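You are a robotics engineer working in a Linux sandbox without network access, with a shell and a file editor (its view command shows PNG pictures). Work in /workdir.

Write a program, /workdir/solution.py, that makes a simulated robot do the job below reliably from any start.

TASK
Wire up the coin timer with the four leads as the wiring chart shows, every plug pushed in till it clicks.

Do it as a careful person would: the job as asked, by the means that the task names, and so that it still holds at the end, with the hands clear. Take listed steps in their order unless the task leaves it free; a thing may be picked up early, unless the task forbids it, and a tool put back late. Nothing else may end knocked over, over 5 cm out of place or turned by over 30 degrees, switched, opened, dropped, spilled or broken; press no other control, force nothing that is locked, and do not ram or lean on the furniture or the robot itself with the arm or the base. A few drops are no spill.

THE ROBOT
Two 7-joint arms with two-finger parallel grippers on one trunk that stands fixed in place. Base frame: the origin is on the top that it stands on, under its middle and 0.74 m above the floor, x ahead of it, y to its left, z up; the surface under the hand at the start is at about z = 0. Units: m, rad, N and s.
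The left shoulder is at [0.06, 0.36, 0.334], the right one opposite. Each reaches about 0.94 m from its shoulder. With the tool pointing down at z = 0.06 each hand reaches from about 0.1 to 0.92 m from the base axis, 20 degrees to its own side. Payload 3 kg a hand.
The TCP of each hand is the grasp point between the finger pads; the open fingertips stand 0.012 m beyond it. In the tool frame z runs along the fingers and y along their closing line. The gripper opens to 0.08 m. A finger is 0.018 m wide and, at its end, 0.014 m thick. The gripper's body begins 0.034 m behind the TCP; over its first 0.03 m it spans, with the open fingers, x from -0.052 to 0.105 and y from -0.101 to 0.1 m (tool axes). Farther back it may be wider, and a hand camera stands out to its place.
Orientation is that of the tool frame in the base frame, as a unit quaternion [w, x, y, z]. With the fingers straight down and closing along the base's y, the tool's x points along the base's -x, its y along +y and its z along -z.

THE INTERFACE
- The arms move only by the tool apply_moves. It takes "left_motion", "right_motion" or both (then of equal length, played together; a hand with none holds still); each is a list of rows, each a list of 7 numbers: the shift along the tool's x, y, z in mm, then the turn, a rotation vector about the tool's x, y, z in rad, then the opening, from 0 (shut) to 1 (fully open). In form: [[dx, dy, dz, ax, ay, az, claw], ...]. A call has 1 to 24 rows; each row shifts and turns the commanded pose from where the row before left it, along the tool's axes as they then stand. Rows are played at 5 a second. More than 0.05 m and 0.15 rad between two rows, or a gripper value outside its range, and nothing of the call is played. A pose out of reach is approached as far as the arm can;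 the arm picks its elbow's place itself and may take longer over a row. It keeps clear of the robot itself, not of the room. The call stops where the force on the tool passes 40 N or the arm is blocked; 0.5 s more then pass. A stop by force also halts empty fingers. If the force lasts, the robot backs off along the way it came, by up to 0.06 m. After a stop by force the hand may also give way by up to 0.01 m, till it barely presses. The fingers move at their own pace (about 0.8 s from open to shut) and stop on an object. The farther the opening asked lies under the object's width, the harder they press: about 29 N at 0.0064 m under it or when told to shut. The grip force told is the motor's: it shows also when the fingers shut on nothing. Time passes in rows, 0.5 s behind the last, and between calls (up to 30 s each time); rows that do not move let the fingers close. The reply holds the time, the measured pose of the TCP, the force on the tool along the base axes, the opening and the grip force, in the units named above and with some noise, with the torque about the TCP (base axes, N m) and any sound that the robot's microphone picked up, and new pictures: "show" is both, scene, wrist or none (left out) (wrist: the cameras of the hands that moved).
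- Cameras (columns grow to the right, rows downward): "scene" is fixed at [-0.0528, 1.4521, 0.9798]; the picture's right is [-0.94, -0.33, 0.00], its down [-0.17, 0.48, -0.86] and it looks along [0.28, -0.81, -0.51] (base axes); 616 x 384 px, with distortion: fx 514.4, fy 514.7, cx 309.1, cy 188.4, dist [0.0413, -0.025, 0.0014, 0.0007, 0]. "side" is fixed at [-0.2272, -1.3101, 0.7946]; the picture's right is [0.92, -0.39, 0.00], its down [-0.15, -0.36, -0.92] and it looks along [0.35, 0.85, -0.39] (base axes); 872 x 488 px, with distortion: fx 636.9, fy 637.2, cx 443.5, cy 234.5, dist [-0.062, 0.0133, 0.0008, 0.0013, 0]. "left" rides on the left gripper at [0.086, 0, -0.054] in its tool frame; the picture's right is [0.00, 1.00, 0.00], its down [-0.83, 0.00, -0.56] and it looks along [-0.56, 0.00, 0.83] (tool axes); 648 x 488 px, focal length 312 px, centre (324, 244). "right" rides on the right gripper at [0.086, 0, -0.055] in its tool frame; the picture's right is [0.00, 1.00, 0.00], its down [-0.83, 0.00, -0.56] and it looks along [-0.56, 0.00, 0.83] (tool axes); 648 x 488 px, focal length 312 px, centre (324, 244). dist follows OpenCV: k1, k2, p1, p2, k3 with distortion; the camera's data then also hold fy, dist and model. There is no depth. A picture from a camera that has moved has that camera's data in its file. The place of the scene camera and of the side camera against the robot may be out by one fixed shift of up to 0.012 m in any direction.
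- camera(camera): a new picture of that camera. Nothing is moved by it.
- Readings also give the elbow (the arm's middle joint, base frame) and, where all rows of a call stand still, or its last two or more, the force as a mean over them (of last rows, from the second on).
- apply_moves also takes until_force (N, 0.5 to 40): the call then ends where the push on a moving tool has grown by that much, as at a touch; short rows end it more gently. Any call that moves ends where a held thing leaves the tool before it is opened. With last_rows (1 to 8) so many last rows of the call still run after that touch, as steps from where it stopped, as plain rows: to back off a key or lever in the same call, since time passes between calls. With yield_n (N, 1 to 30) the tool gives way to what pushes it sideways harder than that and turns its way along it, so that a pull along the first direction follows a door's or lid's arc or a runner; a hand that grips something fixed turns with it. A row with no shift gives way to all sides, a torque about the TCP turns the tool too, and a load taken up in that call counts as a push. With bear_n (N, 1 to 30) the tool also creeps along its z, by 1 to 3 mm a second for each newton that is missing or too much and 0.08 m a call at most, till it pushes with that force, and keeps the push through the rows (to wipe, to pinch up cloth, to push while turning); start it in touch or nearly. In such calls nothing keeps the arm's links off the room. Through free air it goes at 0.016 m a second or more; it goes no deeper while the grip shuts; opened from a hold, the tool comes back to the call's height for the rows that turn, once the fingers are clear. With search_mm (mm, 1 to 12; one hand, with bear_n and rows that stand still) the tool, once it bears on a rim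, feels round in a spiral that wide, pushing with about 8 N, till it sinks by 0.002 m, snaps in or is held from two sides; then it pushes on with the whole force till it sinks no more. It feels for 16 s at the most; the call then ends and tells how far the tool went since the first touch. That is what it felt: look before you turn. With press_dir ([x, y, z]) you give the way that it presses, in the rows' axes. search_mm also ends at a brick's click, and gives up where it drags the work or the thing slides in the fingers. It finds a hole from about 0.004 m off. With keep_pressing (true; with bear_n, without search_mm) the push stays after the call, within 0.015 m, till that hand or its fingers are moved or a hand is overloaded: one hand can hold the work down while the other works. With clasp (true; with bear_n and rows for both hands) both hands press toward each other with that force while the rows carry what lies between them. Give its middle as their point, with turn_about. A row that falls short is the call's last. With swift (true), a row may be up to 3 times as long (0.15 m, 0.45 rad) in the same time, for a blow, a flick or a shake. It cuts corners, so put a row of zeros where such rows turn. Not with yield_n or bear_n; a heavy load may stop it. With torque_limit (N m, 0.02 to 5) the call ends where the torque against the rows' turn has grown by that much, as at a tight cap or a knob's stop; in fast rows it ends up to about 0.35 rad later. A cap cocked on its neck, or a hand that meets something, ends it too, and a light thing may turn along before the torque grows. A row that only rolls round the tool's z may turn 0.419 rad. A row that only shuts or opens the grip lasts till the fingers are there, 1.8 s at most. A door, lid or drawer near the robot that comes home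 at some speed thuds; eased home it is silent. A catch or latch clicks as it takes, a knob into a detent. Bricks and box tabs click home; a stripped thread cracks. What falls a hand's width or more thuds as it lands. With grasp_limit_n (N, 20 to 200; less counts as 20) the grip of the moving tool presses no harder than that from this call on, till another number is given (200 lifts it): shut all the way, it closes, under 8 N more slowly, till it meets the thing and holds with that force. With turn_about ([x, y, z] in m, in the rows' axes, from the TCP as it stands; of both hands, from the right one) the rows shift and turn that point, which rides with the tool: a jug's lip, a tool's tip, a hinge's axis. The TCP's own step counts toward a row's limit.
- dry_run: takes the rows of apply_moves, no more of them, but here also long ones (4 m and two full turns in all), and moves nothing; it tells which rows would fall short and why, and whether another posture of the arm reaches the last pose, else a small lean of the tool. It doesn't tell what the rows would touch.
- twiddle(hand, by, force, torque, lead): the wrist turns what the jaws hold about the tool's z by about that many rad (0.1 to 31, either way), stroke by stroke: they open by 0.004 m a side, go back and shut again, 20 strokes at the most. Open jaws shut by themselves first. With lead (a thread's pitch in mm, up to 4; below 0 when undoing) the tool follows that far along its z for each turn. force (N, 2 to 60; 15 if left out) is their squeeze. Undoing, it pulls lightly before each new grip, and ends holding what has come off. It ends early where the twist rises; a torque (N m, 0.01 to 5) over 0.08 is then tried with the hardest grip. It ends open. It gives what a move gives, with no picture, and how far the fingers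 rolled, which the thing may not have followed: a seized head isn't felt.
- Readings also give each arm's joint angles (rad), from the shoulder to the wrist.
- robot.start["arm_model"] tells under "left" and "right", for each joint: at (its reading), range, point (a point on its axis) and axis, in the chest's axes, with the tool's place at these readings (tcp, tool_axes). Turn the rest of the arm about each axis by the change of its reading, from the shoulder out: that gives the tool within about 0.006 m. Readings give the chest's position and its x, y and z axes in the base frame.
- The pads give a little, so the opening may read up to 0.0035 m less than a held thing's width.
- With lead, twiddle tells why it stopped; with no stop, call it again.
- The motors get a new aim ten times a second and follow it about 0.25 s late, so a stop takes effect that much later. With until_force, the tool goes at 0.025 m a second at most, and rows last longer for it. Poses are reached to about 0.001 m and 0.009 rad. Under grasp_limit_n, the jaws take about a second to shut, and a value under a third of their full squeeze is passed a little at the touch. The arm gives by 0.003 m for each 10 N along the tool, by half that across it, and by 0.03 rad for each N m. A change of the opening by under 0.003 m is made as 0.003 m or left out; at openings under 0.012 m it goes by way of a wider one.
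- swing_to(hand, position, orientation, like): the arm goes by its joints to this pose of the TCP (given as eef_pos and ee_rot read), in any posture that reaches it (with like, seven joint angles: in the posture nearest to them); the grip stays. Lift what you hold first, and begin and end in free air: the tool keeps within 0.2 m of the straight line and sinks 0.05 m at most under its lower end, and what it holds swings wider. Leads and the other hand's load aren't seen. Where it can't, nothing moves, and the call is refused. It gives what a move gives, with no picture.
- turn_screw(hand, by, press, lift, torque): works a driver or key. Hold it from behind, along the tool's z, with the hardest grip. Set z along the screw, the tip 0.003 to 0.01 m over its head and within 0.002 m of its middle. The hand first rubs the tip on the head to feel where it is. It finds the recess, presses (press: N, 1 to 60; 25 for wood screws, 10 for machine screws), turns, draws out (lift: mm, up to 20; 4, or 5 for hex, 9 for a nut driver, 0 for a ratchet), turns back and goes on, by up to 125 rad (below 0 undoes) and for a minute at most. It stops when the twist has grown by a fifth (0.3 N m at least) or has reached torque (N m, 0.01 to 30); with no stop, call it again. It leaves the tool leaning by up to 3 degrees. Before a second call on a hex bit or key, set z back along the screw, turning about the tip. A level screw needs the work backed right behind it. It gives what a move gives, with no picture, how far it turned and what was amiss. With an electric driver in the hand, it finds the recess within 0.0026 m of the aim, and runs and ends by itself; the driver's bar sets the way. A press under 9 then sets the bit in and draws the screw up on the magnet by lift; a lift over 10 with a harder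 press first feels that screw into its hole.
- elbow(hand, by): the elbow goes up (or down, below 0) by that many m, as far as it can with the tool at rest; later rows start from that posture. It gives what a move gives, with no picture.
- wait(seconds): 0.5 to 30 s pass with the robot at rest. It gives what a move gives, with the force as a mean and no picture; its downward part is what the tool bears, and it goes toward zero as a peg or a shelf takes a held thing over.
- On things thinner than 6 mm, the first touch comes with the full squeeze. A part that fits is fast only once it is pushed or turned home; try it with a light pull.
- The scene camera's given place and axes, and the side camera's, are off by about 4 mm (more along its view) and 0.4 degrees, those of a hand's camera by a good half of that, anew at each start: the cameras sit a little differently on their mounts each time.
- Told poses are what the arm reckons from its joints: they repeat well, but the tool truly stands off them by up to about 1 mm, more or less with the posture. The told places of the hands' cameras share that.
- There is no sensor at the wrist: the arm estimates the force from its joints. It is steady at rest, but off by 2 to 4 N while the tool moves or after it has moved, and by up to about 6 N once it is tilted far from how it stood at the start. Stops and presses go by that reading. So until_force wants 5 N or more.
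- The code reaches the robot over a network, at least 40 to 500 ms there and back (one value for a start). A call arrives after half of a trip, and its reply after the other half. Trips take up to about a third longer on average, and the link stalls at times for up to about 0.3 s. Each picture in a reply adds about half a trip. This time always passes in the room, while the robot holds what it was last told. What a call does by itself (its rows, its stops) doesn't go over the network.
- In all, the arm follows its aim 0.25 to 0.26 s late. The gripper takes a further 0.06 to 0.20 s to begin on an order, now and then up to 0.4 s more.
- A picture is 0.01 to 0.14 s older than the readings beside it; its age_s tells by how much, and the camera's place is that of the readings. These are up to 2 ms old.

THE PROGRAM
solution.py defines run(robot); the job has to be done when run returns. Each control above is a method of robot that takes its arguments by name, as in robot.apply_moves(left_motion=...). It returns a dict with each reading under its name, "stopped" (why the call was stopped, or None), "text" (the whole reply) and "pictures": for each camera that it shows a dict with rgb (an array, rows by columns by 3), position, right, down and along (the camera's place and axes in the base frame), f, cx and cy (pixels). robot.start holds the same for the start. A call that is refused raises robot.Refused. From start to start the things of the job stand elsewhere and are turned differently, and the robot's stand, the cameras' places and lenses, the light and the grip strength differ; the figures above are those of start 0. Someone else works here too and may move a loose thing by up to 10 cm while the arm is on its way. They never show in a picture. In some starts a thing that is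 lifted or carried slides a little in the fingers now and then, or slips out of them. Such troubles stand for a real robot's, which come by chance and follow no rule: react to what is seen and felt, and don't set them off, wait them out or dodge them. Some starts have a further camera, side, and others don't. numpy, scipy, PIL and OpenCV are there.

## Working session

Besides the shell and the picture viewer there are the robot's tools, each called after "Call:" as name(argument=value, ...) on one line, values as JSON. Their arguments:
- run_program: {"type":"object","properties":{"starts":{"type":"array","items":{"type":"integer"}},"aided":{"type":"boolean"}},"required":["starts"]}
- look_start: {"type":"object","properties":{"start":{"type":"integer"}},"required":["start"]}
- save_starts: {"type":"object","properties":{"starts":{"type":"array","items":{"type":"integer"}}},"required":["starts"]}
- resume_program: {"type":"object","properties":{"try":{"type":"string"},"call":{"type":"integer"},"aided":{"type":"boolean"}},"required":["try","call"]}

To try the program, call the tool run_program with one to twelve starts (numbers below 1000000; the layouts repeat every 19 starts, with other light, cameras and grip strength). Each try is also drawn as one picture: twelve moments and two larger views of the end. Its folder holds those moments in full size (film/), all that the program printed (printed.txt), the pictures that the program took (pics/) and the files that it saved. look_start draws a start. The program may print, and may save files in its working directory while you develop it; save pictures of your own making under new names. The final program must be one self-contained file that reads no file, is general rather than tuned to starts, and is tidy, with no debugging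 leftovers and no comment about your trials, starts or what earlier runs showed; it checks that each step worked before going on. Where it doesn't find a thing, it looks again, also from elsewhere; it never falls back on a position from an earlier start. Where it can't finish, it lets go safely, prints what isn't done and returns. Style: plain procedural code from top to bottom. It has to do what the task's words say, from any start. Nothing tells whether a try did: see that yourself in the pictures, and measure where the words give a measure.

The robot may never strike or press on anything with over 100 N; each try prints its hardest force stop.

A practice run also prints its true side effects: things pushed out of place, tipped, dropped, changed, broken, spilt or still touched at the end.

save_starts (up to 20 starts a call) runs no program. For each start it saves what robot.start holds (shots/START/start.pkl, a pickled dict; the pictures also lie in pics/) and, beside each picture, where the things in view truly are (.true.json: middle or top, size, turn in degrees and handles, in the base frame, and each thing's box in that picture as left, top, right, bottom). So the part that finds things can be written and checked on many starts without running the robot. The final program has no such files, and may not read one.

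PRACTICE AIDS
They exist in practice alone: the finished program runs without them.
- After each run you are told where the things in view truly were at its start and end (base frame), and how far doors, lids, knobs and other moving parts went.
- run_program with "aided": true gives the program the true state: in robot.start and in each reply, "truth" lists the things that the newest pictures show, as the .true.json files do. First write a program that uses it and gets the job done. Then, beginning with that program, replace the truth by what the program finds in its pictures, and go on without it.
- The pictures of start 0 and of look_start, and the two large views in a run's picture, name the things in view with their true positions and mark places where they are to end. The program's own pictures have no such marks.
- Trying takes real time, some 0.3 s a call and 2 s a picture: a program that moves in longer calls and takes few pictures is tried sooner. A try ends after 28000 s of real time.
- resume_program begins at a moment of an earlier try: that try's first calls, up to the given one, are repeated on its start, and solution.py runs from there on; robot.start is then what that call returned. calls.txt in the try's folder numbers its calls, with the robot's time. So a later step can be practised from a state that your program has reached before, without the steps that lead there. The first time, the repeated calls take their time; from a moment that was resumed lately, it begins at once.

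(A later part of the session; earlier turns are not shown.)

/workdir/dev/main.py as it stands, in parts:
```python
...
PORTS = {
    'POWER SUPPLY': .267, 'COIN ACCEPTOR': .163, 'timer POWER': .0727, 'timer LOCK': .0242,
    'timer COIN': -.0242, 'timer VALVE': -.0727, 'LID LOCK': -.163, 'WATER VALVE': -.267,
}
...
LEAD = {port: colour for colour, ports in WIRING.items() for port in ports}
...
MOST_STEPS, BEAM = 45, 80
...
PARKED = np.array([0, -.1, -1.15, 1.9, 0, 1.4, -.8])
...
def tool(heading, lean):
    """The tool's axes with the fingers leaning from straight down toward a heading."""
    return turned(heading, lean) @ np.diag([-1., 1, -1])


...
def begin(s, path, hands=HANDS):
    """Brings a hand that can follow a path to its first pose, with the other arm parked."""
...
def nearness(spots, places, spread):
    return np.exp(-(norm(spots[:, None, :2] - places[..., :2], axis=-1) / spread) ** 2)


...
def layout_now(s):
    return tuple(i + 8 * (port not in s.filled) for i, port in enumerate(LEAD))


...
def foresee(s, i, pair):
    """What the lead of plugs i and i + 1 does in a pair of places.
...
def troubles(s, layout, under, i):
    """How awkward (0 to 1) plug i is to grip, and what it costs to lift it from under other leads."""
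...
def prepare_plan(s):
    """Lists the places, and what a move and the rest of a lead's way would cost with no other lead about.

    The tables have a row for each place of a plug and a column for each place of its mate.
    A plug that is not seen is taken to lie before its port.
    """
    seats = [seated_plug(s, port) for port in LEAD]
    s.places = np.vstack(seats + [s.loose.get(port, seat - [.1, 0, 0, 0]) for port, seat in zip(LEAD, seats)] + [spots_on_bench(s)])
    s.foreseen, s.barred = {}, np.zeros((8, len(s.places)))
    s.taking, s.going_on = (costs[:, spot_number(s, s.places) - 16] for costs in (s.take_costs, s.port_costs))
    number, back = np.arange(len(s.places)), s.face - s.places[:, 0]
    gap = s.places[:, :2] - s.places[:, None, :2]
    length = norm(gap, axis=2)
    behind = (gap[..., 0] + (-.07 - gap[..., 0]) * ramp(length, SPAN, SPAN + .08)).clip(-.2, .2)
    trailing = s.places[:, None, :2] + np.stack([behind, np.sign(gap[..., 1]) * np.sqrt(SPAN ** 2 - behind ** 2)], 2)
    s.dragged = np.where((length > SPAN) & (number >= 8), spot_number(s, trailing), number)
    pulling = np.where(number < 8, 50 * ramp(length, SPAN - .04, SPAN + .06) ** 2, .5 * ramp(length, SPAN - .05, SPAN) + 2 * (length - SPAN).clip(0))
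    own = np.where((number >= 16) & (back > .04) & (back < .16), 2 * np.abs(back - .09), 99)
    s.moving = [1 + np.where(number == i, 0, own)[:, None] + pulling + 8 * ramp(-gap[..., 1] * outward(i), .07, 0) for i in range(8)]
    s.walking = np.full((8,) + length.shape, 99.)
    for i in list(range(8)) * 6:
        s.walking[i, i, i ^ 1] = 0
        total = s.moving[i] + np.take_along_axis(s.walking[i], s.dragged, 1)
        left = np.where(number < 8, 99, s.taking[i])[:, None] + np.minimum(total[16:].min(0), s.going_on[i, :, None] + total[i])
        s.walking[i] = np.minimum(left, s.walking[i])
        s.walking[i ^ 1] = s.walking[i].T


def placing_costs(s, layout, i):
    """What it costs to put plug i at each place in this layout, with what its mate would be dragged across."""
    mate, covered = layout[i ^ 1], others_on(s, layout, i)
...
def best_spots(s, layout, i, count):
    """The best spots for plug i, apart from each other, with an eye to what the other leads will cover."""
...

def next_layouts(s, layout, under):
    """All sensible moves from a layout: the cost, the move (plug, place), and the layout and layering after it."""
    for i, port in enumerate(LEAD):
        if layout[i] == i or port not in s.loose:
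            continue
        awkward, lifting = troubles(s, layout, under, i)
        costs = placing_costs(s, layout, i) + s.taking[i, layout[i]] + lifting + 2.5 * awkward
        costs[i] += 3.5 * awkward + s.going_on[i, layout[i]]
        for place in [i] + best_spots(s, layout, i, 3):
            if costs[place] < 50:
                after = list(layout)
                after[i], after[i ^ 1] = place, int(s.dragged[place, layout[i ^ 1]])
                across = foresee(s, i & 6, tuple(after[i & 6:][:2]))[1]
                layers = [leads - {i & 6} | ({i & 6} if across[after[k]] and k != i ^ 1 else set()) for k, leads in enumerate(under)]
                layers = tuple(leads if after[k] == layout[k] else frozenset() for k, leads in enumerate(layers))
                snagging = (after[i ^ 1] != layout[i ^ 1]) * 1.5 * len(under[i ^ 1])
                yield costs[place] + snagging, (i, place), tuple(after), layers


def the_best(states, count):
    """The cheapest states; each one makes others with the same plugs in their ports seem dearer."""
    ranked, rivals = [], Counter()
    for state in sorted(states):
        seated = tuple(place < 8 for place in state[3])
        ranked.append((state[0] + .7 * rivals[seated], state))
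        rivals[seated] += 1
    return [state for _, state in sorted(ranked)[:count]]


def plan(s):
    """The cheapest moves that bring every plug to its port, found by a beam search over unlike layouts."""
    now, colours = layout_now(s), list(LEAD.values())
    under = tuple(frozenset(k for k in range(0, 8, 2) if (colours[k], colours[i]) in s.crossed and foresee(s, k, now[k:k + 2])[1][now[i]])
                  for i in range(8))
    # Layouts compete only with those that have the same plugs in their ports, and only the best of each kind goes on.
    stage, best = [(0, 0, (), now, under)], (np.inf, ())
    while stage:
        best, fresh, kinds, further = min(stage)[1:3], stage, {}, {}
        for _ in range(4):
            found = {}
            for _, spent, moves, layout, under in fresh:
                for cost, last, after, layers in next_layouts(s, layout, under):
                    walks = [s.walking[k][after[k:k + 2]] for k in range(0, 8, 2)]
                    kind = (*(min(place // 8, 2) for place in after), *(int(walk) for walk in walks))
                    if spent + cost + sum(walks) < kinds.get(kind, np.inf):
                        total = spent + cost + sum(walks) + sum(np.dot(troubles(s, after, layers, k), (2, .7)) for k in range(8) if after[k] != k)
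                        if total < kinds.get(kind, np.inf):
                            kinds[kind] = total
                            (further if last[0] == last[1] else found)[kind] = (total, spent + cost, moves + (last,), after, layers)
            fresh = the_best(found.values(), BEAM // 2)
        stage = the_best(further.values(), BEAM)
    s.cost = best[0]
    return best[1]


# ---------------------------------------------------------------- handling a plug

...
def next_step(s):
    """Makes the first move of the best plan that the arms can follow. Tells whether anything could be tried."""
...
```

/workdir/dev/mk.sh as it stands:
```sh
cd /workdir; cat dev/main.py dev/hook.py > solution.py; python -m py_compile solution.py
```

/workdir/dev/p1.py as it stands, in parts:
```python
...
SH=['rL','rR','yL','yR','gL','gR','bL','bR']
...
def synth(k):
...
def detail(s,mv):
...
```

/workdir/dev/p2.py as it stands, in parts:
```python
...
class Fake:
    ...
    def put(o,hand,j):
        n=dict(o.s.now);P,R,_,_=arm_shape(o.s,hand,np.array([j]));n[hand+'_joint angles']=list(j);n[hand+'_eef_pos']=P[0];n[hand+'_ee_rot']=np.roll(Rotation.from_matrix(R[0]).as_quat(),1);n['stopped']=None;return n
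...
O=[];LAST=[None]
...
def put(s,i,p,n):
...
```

```bash
cd /workdir; sed -n 860,1163p dev/main.py
```

```text
def opening_for(skew):
    return AJAR + .0003 * abs(skew)


def way_down(plug, lean=LEAN):
    """From a look at a plug from above, by way of a close look, to the grip on it."""
    top = holding(plug, (-.015, 0, .144))[0], tool(plug[3], lean * 2 / 3)
    return [top] + [holding(plug, offset, lean) for offset in ((-.022, 0, .05), (-.008, 0, .02), (0, 0, 0))]


def way_up(plug, lean=LEAN):
    return [holding(plug, offset, lean) for offset in ((-.006, 0, .02), (-.008, 0, CARRY_Z - .016))]


def way_in(goal):
    """To just before a port and a little under it, where the port shows above the held plug."""
    return [holding(goal, (-.04, 0, CARRY_Z - .05)), holding(goal, (-.035, 0, 0)), holding(goal, (-.028, 0, -.014))]


def way_onto(spot, lean=LEAN):
    return [holding(spot, (0, 0, height), lean) for height in (CARRY_Z - .016, .02, SHALLOW)]


def pick_up(s, port, skew, lean, shallow):
    """From above a plug, measures it twice and grips it; gives how it then lies, or None.

    A shallow grip keeps the fingertips above cables that lie beside the plug.
    """
    colour, plug, opening = LEAD[port], s.loose[port], opening_for(skew)
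    above, rest = picture(s), WIRING.keys() - {colour}
    view = above, evidence(above, colour)
    seen, quality = fit_plug([view], plug)
    if quality < .4 or norm(seen[:2] - plug[:2]) > .015 or abs(wrap(seen[3] - plug[3])) > 20:
        return None
    if not move(s, way_down(skewed(seen, skew), lean)[1:2], opening, .03, until_force=12):
        return None
    close = picture(s)
    plug, _ = fit_plug([view, (close, evidence(close, colour))], seen, free=(0, 1, 2, 3))
    if np.divide(*plug_cover(close, plug, evidence(close, colour))) < .45 or lies_across(above, rest, plug):
        return None
    s.lifted = SHALLOW * (shallow or clutter(above, rest, plug - np.append(turned(plug[3]) @ X * .01, 0), .014, .032) > .01)
    plug[2] = max(BODY[2] / 2, plug[2] - .001) + s.lifted
    plug = skewed(plug, skew)
    if not hand_fits(s, way_down(plug, lean)[1:], opening - .003, plugs_besides(s, port), 0):
        return None
    move(s, way_down(plug, lean)[2:], opening, .008, until_force=8)
    if norm(tool_pose(s)[0] - holding(plug, lean=lean)[0]) > .004:
        return None
    grip(s, SHUT)
    if width(s) < .011 or width(s) > .0172:
        grip(s, opening)
        return None
    return plug


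def lies_across(camera, colours, plug):
    """Whether one of these leads hides a part of a plug's body."""
    top = plug[:3] + grid(np.arange(-.012, .012, .001), np.arange(-.005, .0051, .001), [BODY[2] / 2])[:, :, 0] @ turned(plug[3]).T
    return sum((sample(camera, camera['masks'][colour], top) > .4).mean() for colour in colours) > .03


def in_hand(s, camera, colour):
    """How far the held plug stands above its proper place, at its tip and between the pads; None if not held well.

    Seen from behind, a plug that points up looks taller, and one that points down has its rear raised.
    """
    heights = np.arange(-.02, .02, .0002)
    rear = tool_pose(s)[0] - HOLD - X * BODY[0] / 2
    strips = [sample(camera, camera['masks'][colour], rear + grid([0], side * np.linspace(.003, .0055, 6), heights)[0]) for side in (1, -1)]
    run = np.cumsum(2 * np.mean(strips, 1).min(0) - 1)
    bottom, top = heights[run[:100].argmin()], heights[100 + run[100:].argmax()]
    raised = bottom + .0071
    pitch = 60 * max(0, top - bottom - .0158) - 70 * max(0, raised + s.lifted - .001)
    if width(s) < .011 or top - bottom < .011 or abs(pitch) > .25 or abs(raised + s.lifted) > .006:
        return None
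    return raised + .038 * pitch, raised + .008 * pitch


def set_down(s, way):
    """Carries the held plug along a way that ends on the bench; tells whether it got there."""
    if move(s, way[:-1], SHUT, .02, until_force=12):
        move(s, way[-1:], SHUT, .008, until_force=7)
    return norm(tool_pose(s)[0] - way[-1][0]) < .004


def lay_down(s, port):
    """Lays the held plug on a free spot of the bench, and lets go."""
    tries, lean = 0, np.degrees(np.arccos(-tool_pose(s)[1][2, 2]))
    for spot in s.places[best_spots(s, layout_now(s), list(LEAD).index(port), 20)]:
        place, axes = tool_pose(s)
        clear = np.array([min(place[0], s.face - .06), place[1], place[2]])
        way = [(clear, axes), (np.append(clear[:2], CARRY_Z), axes)] + way_onto(spot, lean)
        if width(s) < .003 or tries > 2:
            break
        if hand_fits(s, way, AJAR, plugs_besides(s, port)) and can_follow(s, way):
            if set_down(s, way):
                break
            tries += 1
    grip(s, AJAR)


def ease_off(s):
    """Takes back what is left of a push."""
    for _ in range(4):
        force = np.array(s.now[s.hand + '_force'])
        if norm(force) > 8:
            play(s, [[*(tool_pose(s)[1].T @ force * .2), 0, 0, 0, SHUT], [0] * 7])


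def push(s, aim, home):
    """Pushes the held plug's tip into its port, then brings the pads in line and pushes on till it clicks."""
    place, axes = aim
    press = dict(bear_n=27, press_dir=(axes.T @ X).tolist())
    s.clicked = False
    if not move(s, [(place - X * .005, axes)], SHUT, .002, until_force=8):
        play(s, [[0] * 7] * 5, search_mm=4, **press)
    for wiggle in np.array([0 * Z, -Z, Z, Y, -Y]) * .002:
        off = home[0] + wiggle - tool_pose(s)[0]
        if s.clicked or width(s) < .011 or not -.006 < off[0] < .009 or norm(off[1:]) > .01:
            break
        play(s, [[*(axes.T @ (off * [0, 250, 250])), 0, 0, 0, SHUT]] * 4 + [[0] * 7] * 4, **press)
    ease_off(s)
    return s.clicked


def plug_in(s, port):
    """Aims the held plug at its port by sight and pushes it in, twice if need be."""
    colour, goal = LEAD[port], seated_plug(s, port)
    for _ in range(2):
        if not move(s, way_in(goal)[1:], SHUT, .008, until_force=14):
            return False
        camera = picture(s, 4)
        raised = in_hand(s, camera, colour)
        if raised is None:
            return False
        middle, quality = find_port(camera, port_place(s, port), colour in FLAT)
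        if quality > .33:
            goal[1:3] = middle[1:]
        tip = .012 if colour in FLAT else .009
        move(s, [holding(goal, (-tip - gap, 0, -raised[0])) for gap in (.009, .005)], SHUT, .008)
        if push(s, *(holding(goal, (0, 0, -height)) for height in raised)):
            return True
        place, axes = tool_pose(s)
        move(s, [(place - X * .02, axes)], SHUT, .006)
    return False


def skews_for(plug):
    """Angles at which the hand may come down on a plug, straight first, then turned toward the rig."""
    return np.array([0, 12, -12, 24, -24]) * (-1 if plug[3] > 0 else 1)


def connect(s, port):
    """Takes a plug from the bench to its port. Gives None if no hand can do that from where it lies."""
    goal, others = seated_plug(s, port), plugs_besides(s, port)
    for skew in skews_for(s.loose[port]):
        held = skewed(s.loose[port], skew)
        way = way_up(held) + way_in(goal)
        if hand_fits(s, way_down(held), opening_for(skew) - .003, others) and hand_fits(s, way, BODY[1], others):
            if begin(s, way_down(held) + way + [holding(goal)]):
                break
    else:
        return None
    plug = pick_up(s, port, skew, LEAN, False)
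    if plug is None:
        return False
    if move(s, way_up(plug) + way_in(goal)[:1], SHUT, .02, until_force=14) and plug_in(s, port):
        s.home.add(port)
        grip(s, AJAR)
    else:
        lay_down(s, port)
    return True


def shift_by_body(s, port, spot):
    """Takes a plug to a spot on the bench. Gives None if no hand can do that."""
    plug, others = s.loose[port], plugs_besides(s, port)
    for skew, lean, turn in product(skews_for(plug), (10, LEAN, 0), (1, 0)):
        held, onto = skewed(plug, skew), way_onto(spot * [1, 1, 1, turn], lean)
        way = way_up(held, lean) + onto
        if hand_fits(s, way_down(held, lean), opening_for(skew) - .003, others) and hand_fits(s, way, AJAR - .003, others):
            if begin(s, way_down(held, lean) + way):
                break
    else:
        return None
    plug = pick_up(s, port, skew, lean, True)
    if plug is None:
        return False
    if set_down(s, way_up(plug, lean) + onto):
        grip(s, AJAR)
    else:
        lay_down(s, port)
    return True


def shift_by_cable(s, port, spot):
    """Draws a plug out by its cable and takes it to a spot on the bench. Gives None if no hand can do that."""
    colour, plug, others = LEAD[port], s.loose[port], plugs_besides(s, port)
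    for (count, place), lean, skew in product(list(enumerate(follow_cable(s.view, colour, plug)))[1:], (0, 15), (0, 25, -25)):
        height, behind = .0125 + lean * .00012, .034 + .01 * count
        grab = (np.append(place[:2], height), tool(place[3] + skew, lean))
        down = [(grab[0] + Z * .15, grab[1]), (grab[0] + Z * .05, grab[1]), grab]
        end = (np.append((spot[:3] - turned(spot[3]) @ X * behind)[:2], height + .001), tool(spot[3], lean))
        drawn = grab[0] + turned(place[3]) @ [-.03, 0, .008]
        way = [(drawn, grab[1]), (drawn + Z * .06, grab[1]), (end[0] + Z * .068, end[1]), (end[0] + Z * .02, end[1]), end]
        if clutter(s.view, WIRING.keys() - {colour}, place, .014, .024) < .01 and hand_fits(s, down, AJAR + .006, others + [plug]):
            if hand_fits(s, [grab] + way, BODY[1], others) and begin(s, down + way):
                break
    else:
        return None
    move(s, down[1:2], AJAR + .006, .03, until_force=12)
    camera = picture(s)
    if clutter(camera, [colour], place, .006, .008) < .1:
        return False
    move(s, down[2:], AJAR + .006, .008, until_force=7)
    grip(s, SHUT)
    held = width(s) > .001
    if held and not set_down(s, way):
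        place, axes = tool_pose(s)
        move(s, [(np.append(place[:2], end[0][2]), axes)], SHUT, .008, until_force=7)
    grip(s, AJAR)
    return held


def shift(s, i, place):
    """Moves plug i to a spot, by its body if the fingers have room there, else by its cable."""
    port, spot, layout = list(LEAD)[i], s.places[place].copy(), layout_now(s)
    spot[3] = outward(i) * np.clip(outward(i) * sprung(i, spot, s.places[s.dragged[place, layout[i ^ 1]]]), 12, 30)
    hindered = others_on(s, layout, i)[8 + i] > .9 or s.setbacks[port] % 3 == 2
    for means in (shift_by_body, shift_by_cable)[::-1 if hindered else 1]:
        done = means(s, port, spot)
        if done is not None:
            return done
    return None


def pull_out(s, port):
    """Takes a plug that sits in its port without having clicked back to the bench."""
    seat = seated_plug(s, port)
    out = holding(seat, (-.035, 0, 0))
    if not begin(s, way_down(seat) + [out]) or not move(s, way_down(seat)[1:], AJAR, .01, until_force=8):
        return False
    grip(s, SHUT)
    move(s, [out], SHUT, .004)
    lay_down(s, port)
    return True


def next_step(s):
    """Makes the first move of the best plan that the arms can follow. Tells whether anything could be tried."""
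    prepare_plan(s)
    if any(pull_out(s, port) for port in s.filled - s.home):
        return True
    for _ in range(14):
        moves = plan(s)
        if not moves:
            break
        i, place = moves[0]
        port = list(LEAD)[i]
        done = connect(s, port) if place == i else shift(s, i, place)
        s.setbacks[port] = 0 if done else s.setbacks[port] + (done is not None)
        # What has not worked from here is made dearer for later plans.
        here = nearness(s.places[16:], s.places[8 + i], .025)[:, 0]
        if not done:
            (s.port_costs if place == i else s.take_costs)[i] += .7 * here
        if done is not None:
            return True
        s.barred[i, place] = 99
        if place != i:
            s.barred[i, 16:] += 1.5 + 99 * nearness(s.places[16:], s.places[place], .025)[:, 0]
    return False


def wire_up(s):
    views = [(0, 0, 0), (-.02, .14, -.06), (-.02, -.14, -.06), (-.06, 0, .03)]
    idle = 0
    for _ in range(MOST_STEPS):
        survey(s, np.array(views[idle % len(views)]))
        if len(s.home) == len(PORTS):
            return
        idle = 0 if next_step(s) else idle + 1
        if idle > 2 * len(views):
            raise Stuck('no plug is found that a hand can take')
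    raise Stuck('too many setbacks')


def run(robot):
    # Till the rig is found, it is taken to stand close by, so that the hands keep high.
    s = SimpleNamespace(robot=robot, now=robot.start, hand='left', face=.3, middle=.1, home=set(), clicked=False, lifted=0,
                        camera_shift={'left': np.zeros(3), 'right': np.zeros(3)},
                        grey={'left': np.ones(3), 'right': np.ones(3)},
                        setbacks=dict.fromkeys(PORTS, 0), dice=np.random.default_rng(0))
    try:
        get_ready(s)
        find_rig(s)
        size_up_reach(s)
        wire_up(s)
        print('All four leads are plugged in.')
    except (Stuck, robot.Refused) as reason:
        grip(s, AJAR)
        rise(s)
        print(f'Stopped: {reason}. Not plugged in: {", ".join(sorted(set(PORTS) - s.home))}.')
```

```bash
cd /workdir; cat dev/hook.py; cat dev/p2.py; cat dev/off.py; cat dev/lg.py; cat dev/rs.py
```

```text
# ======== development logging
import time as _t, pickle as _pk
MOST_STEPS=24
_LOG=open('log.txt','w');_G=globals();_S=[None];_T=[None];_N=[0];_RES=None
_SH={'POWER SUPPLY':'rL','timer POWER':'rR','COIN ACCEPTOR':'yL','timer COIN':'yR','timer LOCK':'gL','LID LOCK':'gR','timer VALVE':'bL','WATER VALVE':'bR'}
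def _f(v):
    if isinstance(v,np.ndarray):
        if v.shape==(4,): return '[%.0f %.0f %.0f]'%((_S[0].face-v[0])*1000,(v[1]-_S[0].middle)*1000,v[3])
        if v.shape==(3,): return '[%.1f %.1f %.1f]'%tuple(v*1000)
        return str(np.round(v,1).tolist()).replace(' ','')
    if isinstance(v,(float,np.floating)): return '%.3g'%v
    if isinstance(v,(list,tuple)): return '('+' '.join(_f(x) for x in v)+')'
    if isinstance(v,(dict,SimpleNamespace)): return ''
    return _SH.get(str(v),str(v))
def log(*a): print('%4.0f #%d'%(_S[0].now['time'] if _S[0] else 0,_N[0]),*[_f(x) for x in a],file=_LOG,flush=True)
def _truth(col=None):
    T=_T[0]
    if not T: return []
    T=T['things'] if isinstance(T,dict) else T;o=[]
    for t in T:
        if 'plug' in t['name'] and (col is None or col in t['name']):
            c=t['name'].split()[0];h=t['yaw']+90;g=np.append(np.array(t['centre'])+turned(h)@X*(-.003 if c in FLAT else -.0014),wrap(h))
            o.append((c[0],g,'z%.0f'%(g[2]*1000),t['tilt'],round((t['foot_top_z'][1]-t['foot_top_z'][0])*1000)))
    return o
def _wrap(name,pre=None,post=None):
    f=_G[name]
    def g(*a,**k):
        if a and isinstance(a[0],SimpleNamespace): _S[0]=a[0]
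        if pre: pre(*a,**k)
        r=f(*a,**k)
        if post: post(r,*a,**k)
        return r
    _G[name]=g
class _R:
    def __init__(o,r): o.r=r;o.start=r.start;o.Refused=r.Refused
    def __getattr__(o,n):
        def g(**k):
            try: r=getattr(o.r,n)(**k)
            except o.r.Refused as e: log('  !refused',n,str(e)[:100]);raise
            _N[0]+=1
            if n=='camera': _T[0]=r.get('truth');return r
            if n=='dry_run':
                if 'short' in r['text']: log('  !dry',r['text'][25:130].replace('\n',' '))
                return r
            x=' '.join(l for l in r['text'].split('\n') if not l.startswith(('left_','right_','time','chest','stopped')) and 'joints allow' not in l)
            st=(r.get('stopped') or '').replace('stopped in ','').replace('the force on the tool changed by as much as was asked','FORCE').split('; the commanded')[0].replace('the left tool went since the first touch','').replace('the right tool went since the first touch','')
            x=x.replace('the left tool went since the first touch','').replace('the right tool went since the first touch','')
            if (st or x) and not ('snap' in x and 'bear_n' in k and 'search_mm' not in k): log('  !',n[:5],'srch'*('search_mm' in k),st[:100],x[:120],r.get(_S[0].hand+'_force'))
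            return r
        return g
def _near(col,p):
    T=_truth(col)
    return min(T,key=lambda t:norm(t[1][:3]-p[:3])) if T else None
def _dump(kind,s,cam,**k):
    c={a:b for a,b in cam.items() if a not in('masks','grey','rgb')};c['png']=cv2.imencode('.png',cam['rgb'][...,::-1])[1]
    _pk.dump(dict(cam=c,pose=tool_pose(s),truth=_T[0],face=s.face,middle=s.middle,grey=s.grey[s.hand],width=width(s),**k),open('%s_%03d.pkl'%(kind,_N[0]),'wb'))
def _presurvey(s,o):
    _pk.dump(dict(s={k:v for k,v in vars(s).items() if k not in('robot','view','now','foreseen','moving','walking','places','barred','dragged','taking','going_on')},start={k:v for k,v in s.robot.start.items() if k in('arm_model','chest axes','chest position')}),open('state_%03d.pkl'%_N[0],'wb'));s._at=_N[0]
def _survey(r,s,o):
    log('SURVEY@%d'%s._at,'home',len(s.home),*['open:'+_SH[p] for p in s.filled-s.home],*[_SH[p]+_f(v) for p,v in s.loose.items()],*[a[0]+'>'+b[0] for a,b in s.crossed],*['MISSING:'+_SH[p] for p in PORTS if p not in s.filled and p not in s.loose])
    _dump('survey',s,s.view,loose=s.loose,filled=s.filled,home=s.home)
    bad=[t for t in _truth() if (t[1][2]<.03 or t[1][0]<s.face-.0165) and (abs(t[3]-90)>4 or t[4]>16 or t[1][2]>.009 or min([norm(t[1][:2]-p[:2])+abs(wrap(t[1][3]-p[3]))/3000 for p in s.loose.values()]+[1])>.008)]
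    if bad: log('   odd',*bad)
def _inhand(r,s,cam,col):
    p=tool_pose(s)[0]-HOLD;t=_near(col,p);s._ih=('ih',r if r is None else [x*1000 for x in r],*(('true',t[1][:3]-p,t[3],round(t[1][3])) if t else ()));_dump('hand',s,cam,colour=col,lifted=s.lifted)
    if r is None: log(' ',*s._ih,'w',width(s)*1000)
def _pick(r,s,port,skew,lean,sh):
    t=_near(LEAD[port],s.loose[port])
    log('  pick',port,s.hand[0],'sk%d l%d%s'%(skew,lean,' sh'*(s.lifted>0)),r,'w',width(s)*1000,*(('err',turned(r[3]-skew).T@(r[:3]-turned(r[3])@X*(.008+.00018*abs(skew))+turned(r[3]-skew)@X*.008-t[1][:3]-Z*s.lifted),round(wrap(r[3]-skew-t[1][3]))) if r is not None and t else (t,)))
def _push(r,s,aim,home):
    log('  push',r,tool_pose(s)[0]-home[0],*s._ih,*s._po,'F',np.array(s.now[s.hand+'_force'])/1000)
    if not r:
        cam=picture(s,4);_dump('fail',s,cam);p=tool_pose(s)[0]-HOLD;t=_near(None,p)
        if t: log('    after',t[1][:3]-p,t[3],round(t[1][3]))
def _plan(r,s):
    log('  plan %.1f'%s.cost,' '.join(list(_SH.values())[i]+('' if p==i else '(%.0f,%.0f)'%((s.face-s.places[p,0])*1e3,(s.places[p,1]-s.middle)*1e3)) for i,p in r))
_wrap('survey',pre=_presurvey,post=_survey)
_wrap('check_camera',post=lambda r,s:r or log('camera FAILED',s.hand))
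_wrap('find_rig',post=lambda r,s:log('rig %.1f %.1f'%(s.face*1000,s.middle*1000),s.camera_shift['left'],s.camera_shift['right']))
_wrap('find_port',post=lambda r,c,p,f:setattr(_S[0],'_po',('port',r[0]-p,r[1])))
_wrap('in_hand',post=_inhand)
_wrap('connect',post=lambda r,s,port:r or log('CONNECT',port,r))
_wrap('shift_by_body',post=lambda r,s,port,spot:log('BODY',port,spot,r))
_wrap('shift_by_cable',post=lambda r,s,port,spot:log('CABLE',port,s.hand[0],spot,r,'w',width(s)*1000))
_wrap('plan',post=_plan)
_wrap('pull_out',post=lambda r,s,p:log('PULLOUT',p,r))
_wrap('lay_down',pre=lambda *a:log('  laydown'))
_wrap('swing',post=lambda r,s,g,p=None:r or log('  swing failed',s.hand,np.array(s.now[s.hand+'_joint angles']),g))
_wrap('pick_up',post=_pick)
_wrap('push',post=_push)
_wrap('move',post=lambda r,s,p,*a,**k:r or s.now['stopped'] or log('  move short',tool_pose(s)[0]-p[-1][0],norm(turn_between(tool_pose(s)[1],p[-1][1]))))
_run=run
def run(robot):
    t=_t.time();R=_R(robot)
    if _RES:
        D=_pk.loads(_RES[1]);R.start={**robot.start,**D['start']};_N[0]=_RES[0]
        def back(s): vars(s).update(D['s']);_S[0]=s
        _G['get_ready']=back;_G['find_rig']=_G['size_up_reach']=lambda s:None
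    _run(R);log('END real',_t.time()-t,'cpu',_t.process_time(),open('printed.txt').read() if 0 else '')
# whole job on a stand-in robot with an ideal cable
from p1 import *
class Fake:
    class Refused(Exception): pass
    def __init__(o,s): o.s=s;o.start=s.robot.start
    def put(o,hand,j):
        n=dict(o.s.now);P,R,_,_=arm_shape(o.s,hand,np.array([j]));n[hand+'_joint angles']=list(j);n[hand+'_eef_pos']=P[0];n[hand+'_ee_rot']=np.roll(Rotation.from_matrix(R[0]).as_quat(),1);n['stopped']=None;return n
    def swing_to(o,hand,position,orientation,like): o.hops+=1;return o.put(hand,like)
    def dry_run(o,**k): return {'text':''}
    hops=0
O=[];LAST=[None]
def pk(s,port,skew,lean,sh): O[-1]+=':'+s.hand[0]+('%+d'%skew if skew else '')+('' if lean in(10,30) else 'l%d'%lean);return None
M.pick_up=pk;M.shift_by_cable=lambda *a:None
c0,s0=M.connect,M.shift
def put(s,i,p,n):
    d=s.dragged[n,layout_now(s)[i^1]]
    if d!=layout_now(s)[i^1]: s.loose[list(LEAD)[i^1]]=s.places[d].copy();O[-1]+='>'
    port=list(LEAD)[i];m=MATE[port]
    if p is None: s.filled.add(port);s.home.add(port);del s.loose[port];p=seated_plug(s,port)
    else: s.loose[port]=p
    q=s.loose.get(m,seated_plug(s,m))
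    if m in s.loose: q[3]=sprung(i^1,q,p)
    if port in s.loose: p[3]=sprung(i,p,q)
    c=LEAD[port];s.cables[c]=bow(np.array([p,q] if i%2==0 else [q,p]))
    s.crossed={x for x in s.crossed if c not in x}|{(c,o) for o in WIRING if o!=c and norm(s.cables[c][:,None]-s.cables[o],axis=2).min()<.008}
def con(s,port):
    i=list(LEAD).index(port);O.append(SH[i]);r=c0(s,port)
    if r is None: O[-1]+='NO';return None
    put(s,i,None,i);return True
def sh(s,i,place):
    O.append(fm(s,[(i,place)]));r=s0(s,i,place)
    if r is None: O[-1]+='NO';return None
    put(s,i,s.places[place].copy(),place);return True
def cg(s,i,p):
    r=g0(s,i,p)
    if not r: O.append('x'+fm(s,[(i,p)]))
    return r
M.connect,M.shift=con,sh
for k in map(int,sys.argv[1:]):
    s=synth(k);s.robot=Fake(s);O.clear();t=time.time();n=0
    for h in('left','right'): s.now=s.robot.put(h,PARKED)
    while len(s.home)<8 and n<30:
        begin(s,[(np.array([s.face-.09,s.middle+.03,.36]),tool(0,-34))],[s.hand]);n+=1
        if not next_step(s): O.append('STUCK');break
    print(k,'n%d'%n,*O,'hops',s.robot.hops,'%.0fs'%(time.time()-t),flush=True)
import sys,pickle,numpy as np
sys.path.insert(0,'/workdir/dev')
from main import *
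np.set_printoptions(precision=2,suppress=True,linewidth=170)
LAY=pickle.load(open('/workdir/dev/layouts.pkl','rb'))
def state(k=0):
    st=pickle.load(open(f'/workdir/shots/{k}/start.pkl','rb'));st=dict(st)
    now=dict(st);now['left_joint angles']=PARKED;now['right_joint angles']=PARKED
    return SimpleNamespace(robot=SimpleNamespace(start=st),now=now,hand='right',face=LAY[k][0],middle=LAY[k][1],dice=np.random.default_rng(0),home=set(),filled=set(),loose={})
import sys,glob
# lg.py start [run]: the newest log of a start
d=sorted(glob.glob('/workdir/runs/%s_start%s'%(sys.argv[2] if len(sys.argv)>2 else '*',sys.argv[1])))[-1];print(d)
for l in open(d+'/log.txt'):
    if ('it sank and bears again' in l and 'snap' in l) or 'stops so far' in l: continue
    print(l.rstrip()[:330])
import sys,glob
# rs.py RUN START CALL [steps]: solution.py that goes on from a saved state
d=glob.glob('/workdir/runs/%s_start%s'%(sys.argv[1],sys.argv[2]))[0];n=int(sys.argv[3])
t=open('/workdir/dev/main.py').read()+open('/workdir/dev/hook.py').read()+'\n_RES=(%d,%r)\n'%(n,open(d+'/state_%03d.pkl'%n,'rb').read())
if len(sys.argv)>4: t+='MOST_STEPS=%s\n'%sys.argv[4]
open('/workdir/solution.py','w').write(t)
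```

```bash
cd /workdir/dev; cat p1.py; export OMP_NUM_THREADS=1; (timeout 500 python p2.py 0 & timeout 500 python p2.py 18; wait)
```

```text
from off import *
import main as M,time,sys,cv2
SH=['rL','rR','yL','yR','gL','gR','bL','bR']
def fm(s,moves): return ' '.join(SH[i]+('' if p==i else '(%.0f,%.0f)'%((s.face-s.places[p,0])*1e3,(s.places[p,1]-s.middle)*1e3)) for i,p in moves)
import os
def tables(s):
    f='/tmp/reach_%d_%d.pkl'%(s.face*100+.5,s.middle*100+.5)
    if not os.path.exists(f): size_up_reach(s);pickle.dump((s.take_costs,s.port_costs),open(f,'wb'))
    s.take_costs,s.port_costs=pickle.load(open(f,'rb'))
def synth(k):
    s=state(k);o={}
    for c,p in LAY[k][2]:o.setdefault(c,[]).append(p)
    s.cables={}
    for c,ports in WIRING.items():
        s.loose.update(zip(ports,o[c]));s.cables[c]=bow(np.array(o[c]))
    s.crossed=set();order=['green','red','blue','yellow']
    for a in range(4):
        for b in range(a):
            if norm(s.cables[order[a]][:,None]-s.cables[order[b]],axis=2).min()<.008: s.crossed.add((order[a],order[b]))
    s.setbacks=dict.fromkeys(PORTS,0);tables(s);prepare_plan(s);return s
def detail(s,mv):
    now, colours = layout_now(s), list(LEAD.values())
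    under = tuple(frozenset(k for k in range(0, 8, 2) if (colours[k], colours[i]) in s.crossed and foresee(s, k, now[k:k + 2])[1][now[i]]) for i in range(8))
    o=[];lay=now
    for m in mv:
        a,l=troubles(s,lay,under,m[0]);pc=placing_costs(s,lay,m[0])[m[1]]-1
        for c,last,after,layers in next_layouts(s,lay,under):
            if last==m: break
        o.append(fm(s,[m])+('a%.1f'%a if a>.15 else '')+('l%.1f'%l if l else '')+('p%.1f'%pc if pc>.65 else '')+('t%.1f'%tk if (tk:=s.taking[m[0],lay[m[0]]]+(m[0]==m[1])*s.going_on[m[0],lay[m[0]]])>.3 else '')+('>'+fm(s,[(m[0]^1,after[m[0]^1])])[2:] if after[m[0]^1]!=lay[m[0]^1] else ''));lay,under=after,layers
    return ' '.join(o)
if __name__=='__main__':
    M.BEAM=int(sys.argv[1])
    for k in (map(int,sys.argv[2:]) if sys.argv[2:] else range(19)):
        s=synth(k);t=time.time();mv=plan(s);now=layout_now(s)
        print('%2d n%d h%.1f c%.1f %.0fs'%(k,len(mv),sum(s.walking[k][now[k:k+2]] for k in range(0,8,2)),s.cost,time.time()-t),detail(s,mv),flush=True)
0 n30 bL(125,-38):r bL(125,-38):r bL(125,-38):r bL(125,-38):r bL(125,-38):r bL(125,-38):r bL(125,-38):r bL(125,-38):r bL(125,-38):r bL(125,-38):r bL(125,-38):r bL(125,-38):r bL(125,-38):r bL(125,-38):r bL(125,-38):r bL(125,-38):r bL(125,-38):r bL(125,-38):r bL(125,-38):r bL(125,-38):r bL(125,-38):r bL(125,-38):r bL(125,-38):r bL(125,-38):r bL(125,-38):r bL(125,-38):r bL(125,-38):r bL(125,-38):r bL(125,-38):r bL(125,-38):r hops 121 116s
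18 n30 rL(75,150):r bR(125,-238):r gR(50,112):r gL(100,200)NO bL(100,-100):r gL(100,200)NO gR(50,112):r gR(50,112):r gR(50,112):r gR(50,112):r gR(50,112):r gR(50,112):r gR(50,112):r gR(50,112):r gR(50,112):r gR(50,112):r gR(50,112):r gR(50,112):r gR(50,112):r gR(50,112):r gR(50,112):r gR(50,112):r gR(50,112):r gR(50,112):r gR(50,112):r gR(50,112):r gR(50,112):r gR(50,112):r gR(50,112):r gR(50,112):r gR(50,112):r gR(50,112):r hops 83 123s
```

```bash
cd /workdir/dev; cat > p14.py <<'E'
import sys
a=sys.argv[1:];sys.argv=sys.argv[:1]
from p2 import *
k=int(a[0]);s=synth(k);s.robot=Fake(s)
for h in('left','right'): s.now=s.robot.put(h,PARKED)
for n in range(int(a[1])):
    begin(s,[(np.array([s.face-.09,s.middle+.03,.36]),tool(0,-34))],[s.hand])
    prepare_plan(s);mv=plan(s)
    print(n,[SH[list(LEAD).index(p)]+'[%.0f %.0f %.0f]'%((s.face-v[0])*1e3,(v[1]-s.middle)*1e3,v[3]) for p,v in s.loose.items()],s.crossed)
    print('   c%.1f'%s.cost,detail(s,mv),flush=True)
    next_step(s);print('   did',O[-1])
E
export OMP_NUM_THREADS=1; python p14.py 0 3 > /tmp/a0 & python p14.py 18 7 > /tmp/a18; wait; cat /tmp/a0; tail -9 /tmp/a18
```

```text
0 ['rL[42 45 -7]', 'rR[56 -74 -7]', 'yL[79 -210 7]', 'yR[63 -329 7]', 'gL[78 304 9]', 'gR[58 185 9]', 'bL[65 -19 11]', 'bR[42 -137 11]'] {('blue', 'red')}
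   c17.1 bL(125,-38) bR(150,-200) gRp0.9>(75,113) gL(100,25) rL(125,150) rRl1.0 bLl1.0 gL rL yL(150,50)p0.8>(200,-238) yR yL bR
   did bL(125,-38):r
1 ['rL[42 45 -7]', 'rR[56 -74 -7]', 'yL[79 -210 7]', 'yR[63 -329 7]', 'gL[78 304 9]', 'gR[58 185 9]', 'bL[125 -38 0]', 'bR[42 -137 11]'] {('blue', 'red')}
   c17.1 bL(125,-38) bR(150,-200) gRp0.9>(75,113) gL(100,25) rL(125,150) rRl1.0 rL bLl1.0 gL yL(150,50)p0.8>(200,-238) yR yL bR
   did bL(125,-38):r
2 ['rL[42 45 -7]', 'rR[56 -74 -7]', 'yL[79 -210 7]', 'yR[63 -329 7]', 'gL[78 304 9]', 'gR[58 185 9]', 'bL[125 -38 0]', 'bR[42 -137 11]'] {('blue', 'red')}
   c17.1 bL(125,-38) bR(150,-200) gRp0.9>(75,113) gL(100,25) rL(125,150) rRl1.0 rL bLl1.0 gL yL(150,50)p0.8>(200,-238) yR yL bR
   did bL(125,-38):r
4 ['rL[75 150 29]', 'rR[40 -85 -12]', 'yL[38 -245 -26]', 'yR[90 -353 -26]', 'gL[36 349 17]', 'gR[50 112 -24]', 'bL[100 -100 0]', 'bR[125 -238 -18]'] {('blue', 'yellow')}
   c16.4 gL(100,200)t0.6 rR gR(75,-50)a0.7l1.0 gL rL gR bLl0.3 yL(150,50)p1.3>(200,-238) yR yL bR
   did gR(50,112):r
5 ['rL[75 150 29]', 'rR[40 -85 -12]', 'yL[38 -245 -26]', 'yR[90 -353 -26]', 'gL[36 349 17]', 'gR[50 112 -24]', 'bL[100 -100 0]', 'bR[125 -238 -18]'] {('blue', 'yellow')}
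   c16.9 gR(50,112)a0.6 gRp2.6>(75,112) gL(100,38) rR rL gL bLl0.3 yL(150,50)p1.3>(200,-238) yR yL bR
   did gR(50,112):r
6 ['rL[75 150 29]', 'rR[40 -85 -12]', 'yL[38 -245 -26]', 'yR[90 -353 -26]', 'gL[36 349 17]', 'gR[50 112 -24]', 'bL[100 -100 0]', 'bR[125 -238 -18]'] {('blue', 'yellow')}
   c16.9 gR(50,112)a0.6 gRp2.6>(75,112) gL(100,38) rR rL gL bLl0.3 yL(150,50)p1.3>(200,-238) yR yL bR
   did gR(50,112):r
```

```bash
cd /workdir/dev; cp main.py main_v4.py; python - <<'E'
t=open('main.py').read()
a=t.index('def next_layouts');b=t.index('def the_best')
t=t[:a]+'''def move_costs(s, layout, under, i):
    """What it costs to take plug i up and put it at each place."""
    awkward, lifting = troubles(s, layout, under, i)
    costs = placing_costs(s, layout, i) + s.taking[i, layout[i]] + lifting + 2.5 * awkward
    costs[i] += 3.5 * awkward + s.going_on[i, layout[i]]
    return costs + 1.5 * len(under[i ^ 1]) * (s.dragged[:, layout[i ^ 1]] != layout[i ^ 1])


def after_move(s, layout, under, i, place):
    """The layout once plug i is at a place, and the leads that each plug's cable then lies under."""
    after = list(layout)
    after[i], after[i ^ 1] = place, int(s.dragged[place, layout[i ^ 1]])
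    across = foresee(s, i & 6, tuple(after[i & 6:][:2]))[1]
    layers = [leads - {i & 6} | ({i & 6} if across[after[k]] and k != i ^ 1 else set()) for k, leads in enumerate(under)]
    return tuple(after), tuple(leads if after[k] == layout[k] else frozenset() for k, leads in enumerate(layers))


def next_layouts(s, layout, under):
    """All sensible moves from a layout: the cost, the move (plug, place), and the layout and layering after it."""
    for i, port in enumerate(LEAD):
        if layout[i] != i and port in s.loose:
            costs = move_costs(s, layout, under, i)
            for place in [i] + best_spots(s, layout, i, 3):
                if costs[place] < 50:
                    yield costs[place], (i, place), *after_move(s, layout, under, i, place)


def cost_of(s, moves):
    """What these moves cost from the present layout, with a heavy fine for each plug that they leave loose."""
    layout, under, spent = layout_now(s), s.under, 0
    for i, place in moves:
        spent += move_costs(s, layout, under, i)[place] if layout[i] != i and list(LEAD)[i] in s.loose else 99
        layout, under = after_move(s, layout, under, i, place)
    return spent + 50 * sum(place >= 8 for place in layout)


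'''+t[b:]
a=t.index('def plan(s)');b=t.index('# ---------------------------------------------------------------- handling')
t=t[:a]+'''def search(s):
    """Cheap moves that bring every plug to its port, found by a beam search over unlike layouts."""
    # Layouts compete only with those that have as many plugs in their ports, and only the best of each kind goes on.
    stage, best = [(0, 0, (), layout_now(s), s.under)], ()
    while stage:
        best, fresh, kinds, further = min(stage)[2], stage, {}, {}
        for _ in range(4):
            found = {}
            for _, spent, moves, layout, under in fresh:
                for cost, last, after, layers in next_layouts(s, layout, under):
                    walks = [s.walking[k][after[k:k + 2]] for k in range(0, 8, 2)]
                    kind = (*(min(place // 8, 2) for place in after), *(int(walk) for walk in walks))
                    if spent + cost + sum(walks) < kinds.get(kind, np.inf):
                        total = spent + cost + sum(walks) + sum(np.dot(troubles(s, after, layers, k), (2, .7)) for k in range(8) if after[k] != k)
                        if total < kinds.get(kind, np.inf):
                            kinds[kind] = total
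                            (further if last[0] == last[1] else found)[kind] = (total, spent + cost, moves + (last,), after, layers)
            fresh = the_best(found.values(), BEAM // 2)
        stage = the_best(further.values(), BEAM)
    return best


def trimmed(s, moves):
    """These moves without any that only add to their cost."""
    for k in reversed(range(len(moves))):
        moves = min(moves, moves[:k] + moves[k + 1:], key=lambda choice: cost_of(s, choice))
    return moves


def plan(s):
    """Keeps what is left of the last plan, unless a new one is cheaper."""
    s.moves = min(trimmed(s, s.moves), trimmed(s, search(s)), key=lambda moves: cost_of(s, moves))
    return s.moves


'''+t[b:]
t=t.replace('''        s.walking[i ^ 1] = s.walking[i].T
''','''        s.walking[i ^ 1] = s.walking[i].T
    now, colours = layout_now(s), list(LEAD.values())
    s.under = tuple(frozenset(k for k in range(0, 8, 2) if (colours[k], colours[i]) in s.crossed and foresee(s, k, now[k:k + 2])[1][now[i]])
                    for i in range(8))
''')
t=t.replace('''    s.foreseen, s.barred = {}, np.zeros((8, len(s.places)))
''','''    s.foreseen, s.barred = {}, np.zeros((8, len(s.places)))
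    s.barred[:, 16:] = 5 * nearness(s.places[16:], s.places[8:16], .02).T
''')
t=t.replace("setbacks=dict.fromkeys(PORTS, 0),","moves=(), setbacks=dict.fromkeys(PORTS, 0),")
open('main.py','w').write(t)
t=open('hook.py').read()
t=t.replace("'  plan %.1f'%s.cost","'  plan %.1f'%cost_of(s,r)")
open('hook.py','w').write(t)
t=open('p1.py').read()
t=t.replace("s.setbacks=dict","s.moves=();s.setbacks=dict").replace("s.cost,","cost_of(s,mv),").replace('''        for c,last,after,layers in next_layouts(s,lay,under):
            if last==m: break
''','''        after,layers=after_move(s,lay,under,*m)
''')
open('p1.py','w').write(t)
E
sed -i 's/%s.cost/%cost_of(s,mv)/' p14.py
export OMP_NUM_THREADS=1; (timeout 550 python p2.py 0 1 2 3 4 & timeout 550 python p2.py 18 5 17 8 10; wait)
```

```text
0 n13 bR:l bL(150,-188):l rR(100,-25):l gR:r> gL(100,-75):r-12 rL:r> rR:l yL(50,-100):l yL:r> yR(125,50):r+12 yR:r gL:r bL:l hops 86 22s
18 n14 rL(75,150):r yL(125,50):r> gL(100,300)NO yL(150,50):r> gR(75,88):r bR:r gR:r+12> gL(100,13):r-24 rR:r gL:r bL:r rLNO yR:r rLNO rL(50,250):r rL:l+12 yL:r hops 81 38s
1 n10 yL(150,50):r> bR:l gR:r> gL(125,12):r-24 rR:r-12 bL:r gL:r rL:r yR:l yL:r hops 62 17s
2 n13 bR(100,-162):r bL:r rL(75,162):r rR(100,75):r yL(150,50):r> yR:r bR:l gR:r> gL(100,12):r-24 rL:r gL:r rR:r yL:r hops 60 21s
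5 n15 yL(125,-50):r bR(125,-188):r bL:r-24 rLNO bRNO rL(75,138):r gR(50,188):r bRNO rLNO bR(75,-150):l rL:l-12 yL(150,50):r yR:r bR:r gR:r> gL(100,25):r-24 gL:r rR:r yL:r hops 84 40s
3 n14 rL(75,250):r rR(100,113):r yL(125,50):r bR:r bL:r gR(125,-50):r gL:r gR(50,-162):r gR:r rL:r yR:r rR(75,75):r yL:r rR:r hops 59 24s
17 n16 bL:r bR(150,-225):l gR(100,-138):r> gL(100,88):r gL(100,-38):r rR:r gR(50,-200):r gL:r yL(50,-25):l> rL:r yL:r> yR(75,-38):r+12 yR(125,50):r yR:r gR:l bR:l hops 92 25s
4 n12 rL(100,275):r gL(100,162):r rR(75,200):r yL(150,75):r+12> bL:r bR:l gR:r> gL:r yR:r yL:r rR:r rL:r hops 58 25s
8 n18 bR:l-12 bL(50,-125):l gR(75,75):r rL(50,163):r yL(125,50):r rLNO rL(75,-13):r rLNO gL(75,150):l-24 rLNO rL(50,112):l+12 rL:l-24> rR(50,188):l+12 yR:l bL:l gR(150,-62):r gL:r gR:r rR(75,75):r yL:r rR:r hops 114 49s
10 n13 gR(100,-138):r> gL(100,75):r rL:r rR(100,125):r gL:r bL:r yL(150,50):l> rR:l bR(75,-200):l-12 gR:l bR:l yR:l yL:r hops 78 25s
```

```bash
cd /workdir; sh dev/mk.sh
```

```text
(no output)
```

Call:
run_program(starts=[1,0], aided=true)

```text
start 1: the program ran to its end; ended at 798 s after 332 calls; force stops 1, the hardest at 40 N; side effects: none; picture: runs/017_start1/film.png
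truly, at the start (base frame, m): green lead middle [0.281, 0.301, 0.004]; green plug middle [0.407, 0.3, 0.007], turned -119.0 degrees; green plug middle [0.349, 0.195, 0.007], turned -119.0 degrees; red lead middle [0.27, 0.242, 0.003]; red plug middle [0.394, 0.248, 0.007], turned -116.0 degrees; red plug middle [0.341, 0.14, 0.007], turned -116.0 degrees; blue lead middle [0.26, 0.023, 0.003]; blue plug middle [0.368, 0.085, 0.007], turned -89.0 degrees; blue plug middle [0.37, -0.035, 0.007], turned -89.0 degrees; yellow lead middle [0.21, -0.127, 0.003]; yellow plug middle [0.336, -0.13, 0.007], turned -120.0 degrees; yellow plug middle [0.276, -0.234, 0.007], turned -120.0 degrees; wiring chart middle [0.627, 0.124, 0.163], turned -92.0 degrees
truly, at the end (base frame, m): green lead middle [0.325, 0.022, 0.021]; green plug middle [0.428, 0.114, 0.042], turned -89.0 degrees; green plug middle [0.428, -0.072, 0.042], turned -90.0 degrees; red lead middle [0.326, 0.259, 0.021]; red plug middle [0.426, 0.355, 0.043], turned -90.0 degrees; red plug middle [0.426, 0.162, 0.042], turned -91.0 degrees; blue lead middle [0.328, -0.067, 0.023]; blue plug middle [0.426, 0.018, 0.042], turned -90.0 degrees; blue plug middle [0.424, -0.175, 0.043], turned -92.0 degrees; yellow lead middle [0.326, 0.148, 0.022]; yellow plug middle [0.428, 0.252, 0.042], turned -90.0 degrees; yellow plug middle [0.428, 0.066, 0.043], turned -90.0 degrees; wiring chart middle [0.627, 0.124, 0.163], turned -92.0 degrees; chestnut jelly bar middle [0.29, 0.74, 0.012], turned -95.0 degrees
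All four leads are plugged in.

start 0: the program ran to its end; ended at 758 s after 368 calls; force stops 0; side effects: none; picture: runs/017_start0/film.png
truly, at the start (base frame, m): green lead middle [0.263, 0.317, 0.003]; green plug middle [0.362, 0.394, 0.007], turned -81.0 degrees; green plug middle [0.382, 0.275, 0.007], turned -81.0 degrees; red lead middle [0.283, 0.088, 0.003]; red plug middle [0.398, 0.135, 0.007], turned -97.0 degrees; red plug middle [0.384, 0.016, 0.007], turned -97.0 degrees; blue lead middle [0.28, -0.008, 0.004]; blue plug middle [0.375, 0.071, 0.007], turned -79.0 degrees; blue plug middle [0.398, -0.047, 0.007], turned -79.0 degrees; yellow lead middle [0.26, -0.194, 0.003]; yellow plug middle [0.361, -0.12, 0.007], turned -83.0 degrees; yellow plug middle [0.377, -0.239, 0.007], turned -83.0 degrees; wiring chart middle [0.641, 0.073, 0.163], turned -87.0 degrees
truly, at the end (base frame, m): green lead middle [0.228, -0.005, 0.004]; green plug middle [0.32, 0.041, 0.007], turned -95.0 degrees; green plug middle [0.353, -0.018, 0.008], turned -75.0 degrees; red lead middle [0.326, 0.255, 0.02]; red plug middle [0.426, 0.355, 0.042], turned -90.0 degrees; red plug middle [0.426, 0.162, 0.042], turned -90.0 degrees; blue lead middle [0.33, -0.066, 0.016]; blue plug middle [0.426, 0.018, 0.042], turned -89.0 degrees; blue plug middle [0.426, -0.174, 0.041], turned -92.0 degrees; yellow lead middle [0.236, 0.124, 0.005]; yellow plug middle [0.341, 0.229, 0.008], turned -83.0 degrees; yellow plug middle [0.333, 0.005, 0.008], turned -114.0 degrees; wiring chart middle [0.641, 0.073, 0.163], turned -87.0 degrees; tall bamboo middle [0.365, -0.33, 0.099], turned -55.0 degrees; purple kale rosette middle [0.29, -0.345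, 0.044], turned -90.0 degrees; chestnut jelly bar middle [0.29, 0.74, 0.012], turned -95.0 degrees
Stopped: too many setbacks. Not plugged in: COIN ACCEPTOR, LID LOCK, timer COIN, timer LOCK.
```

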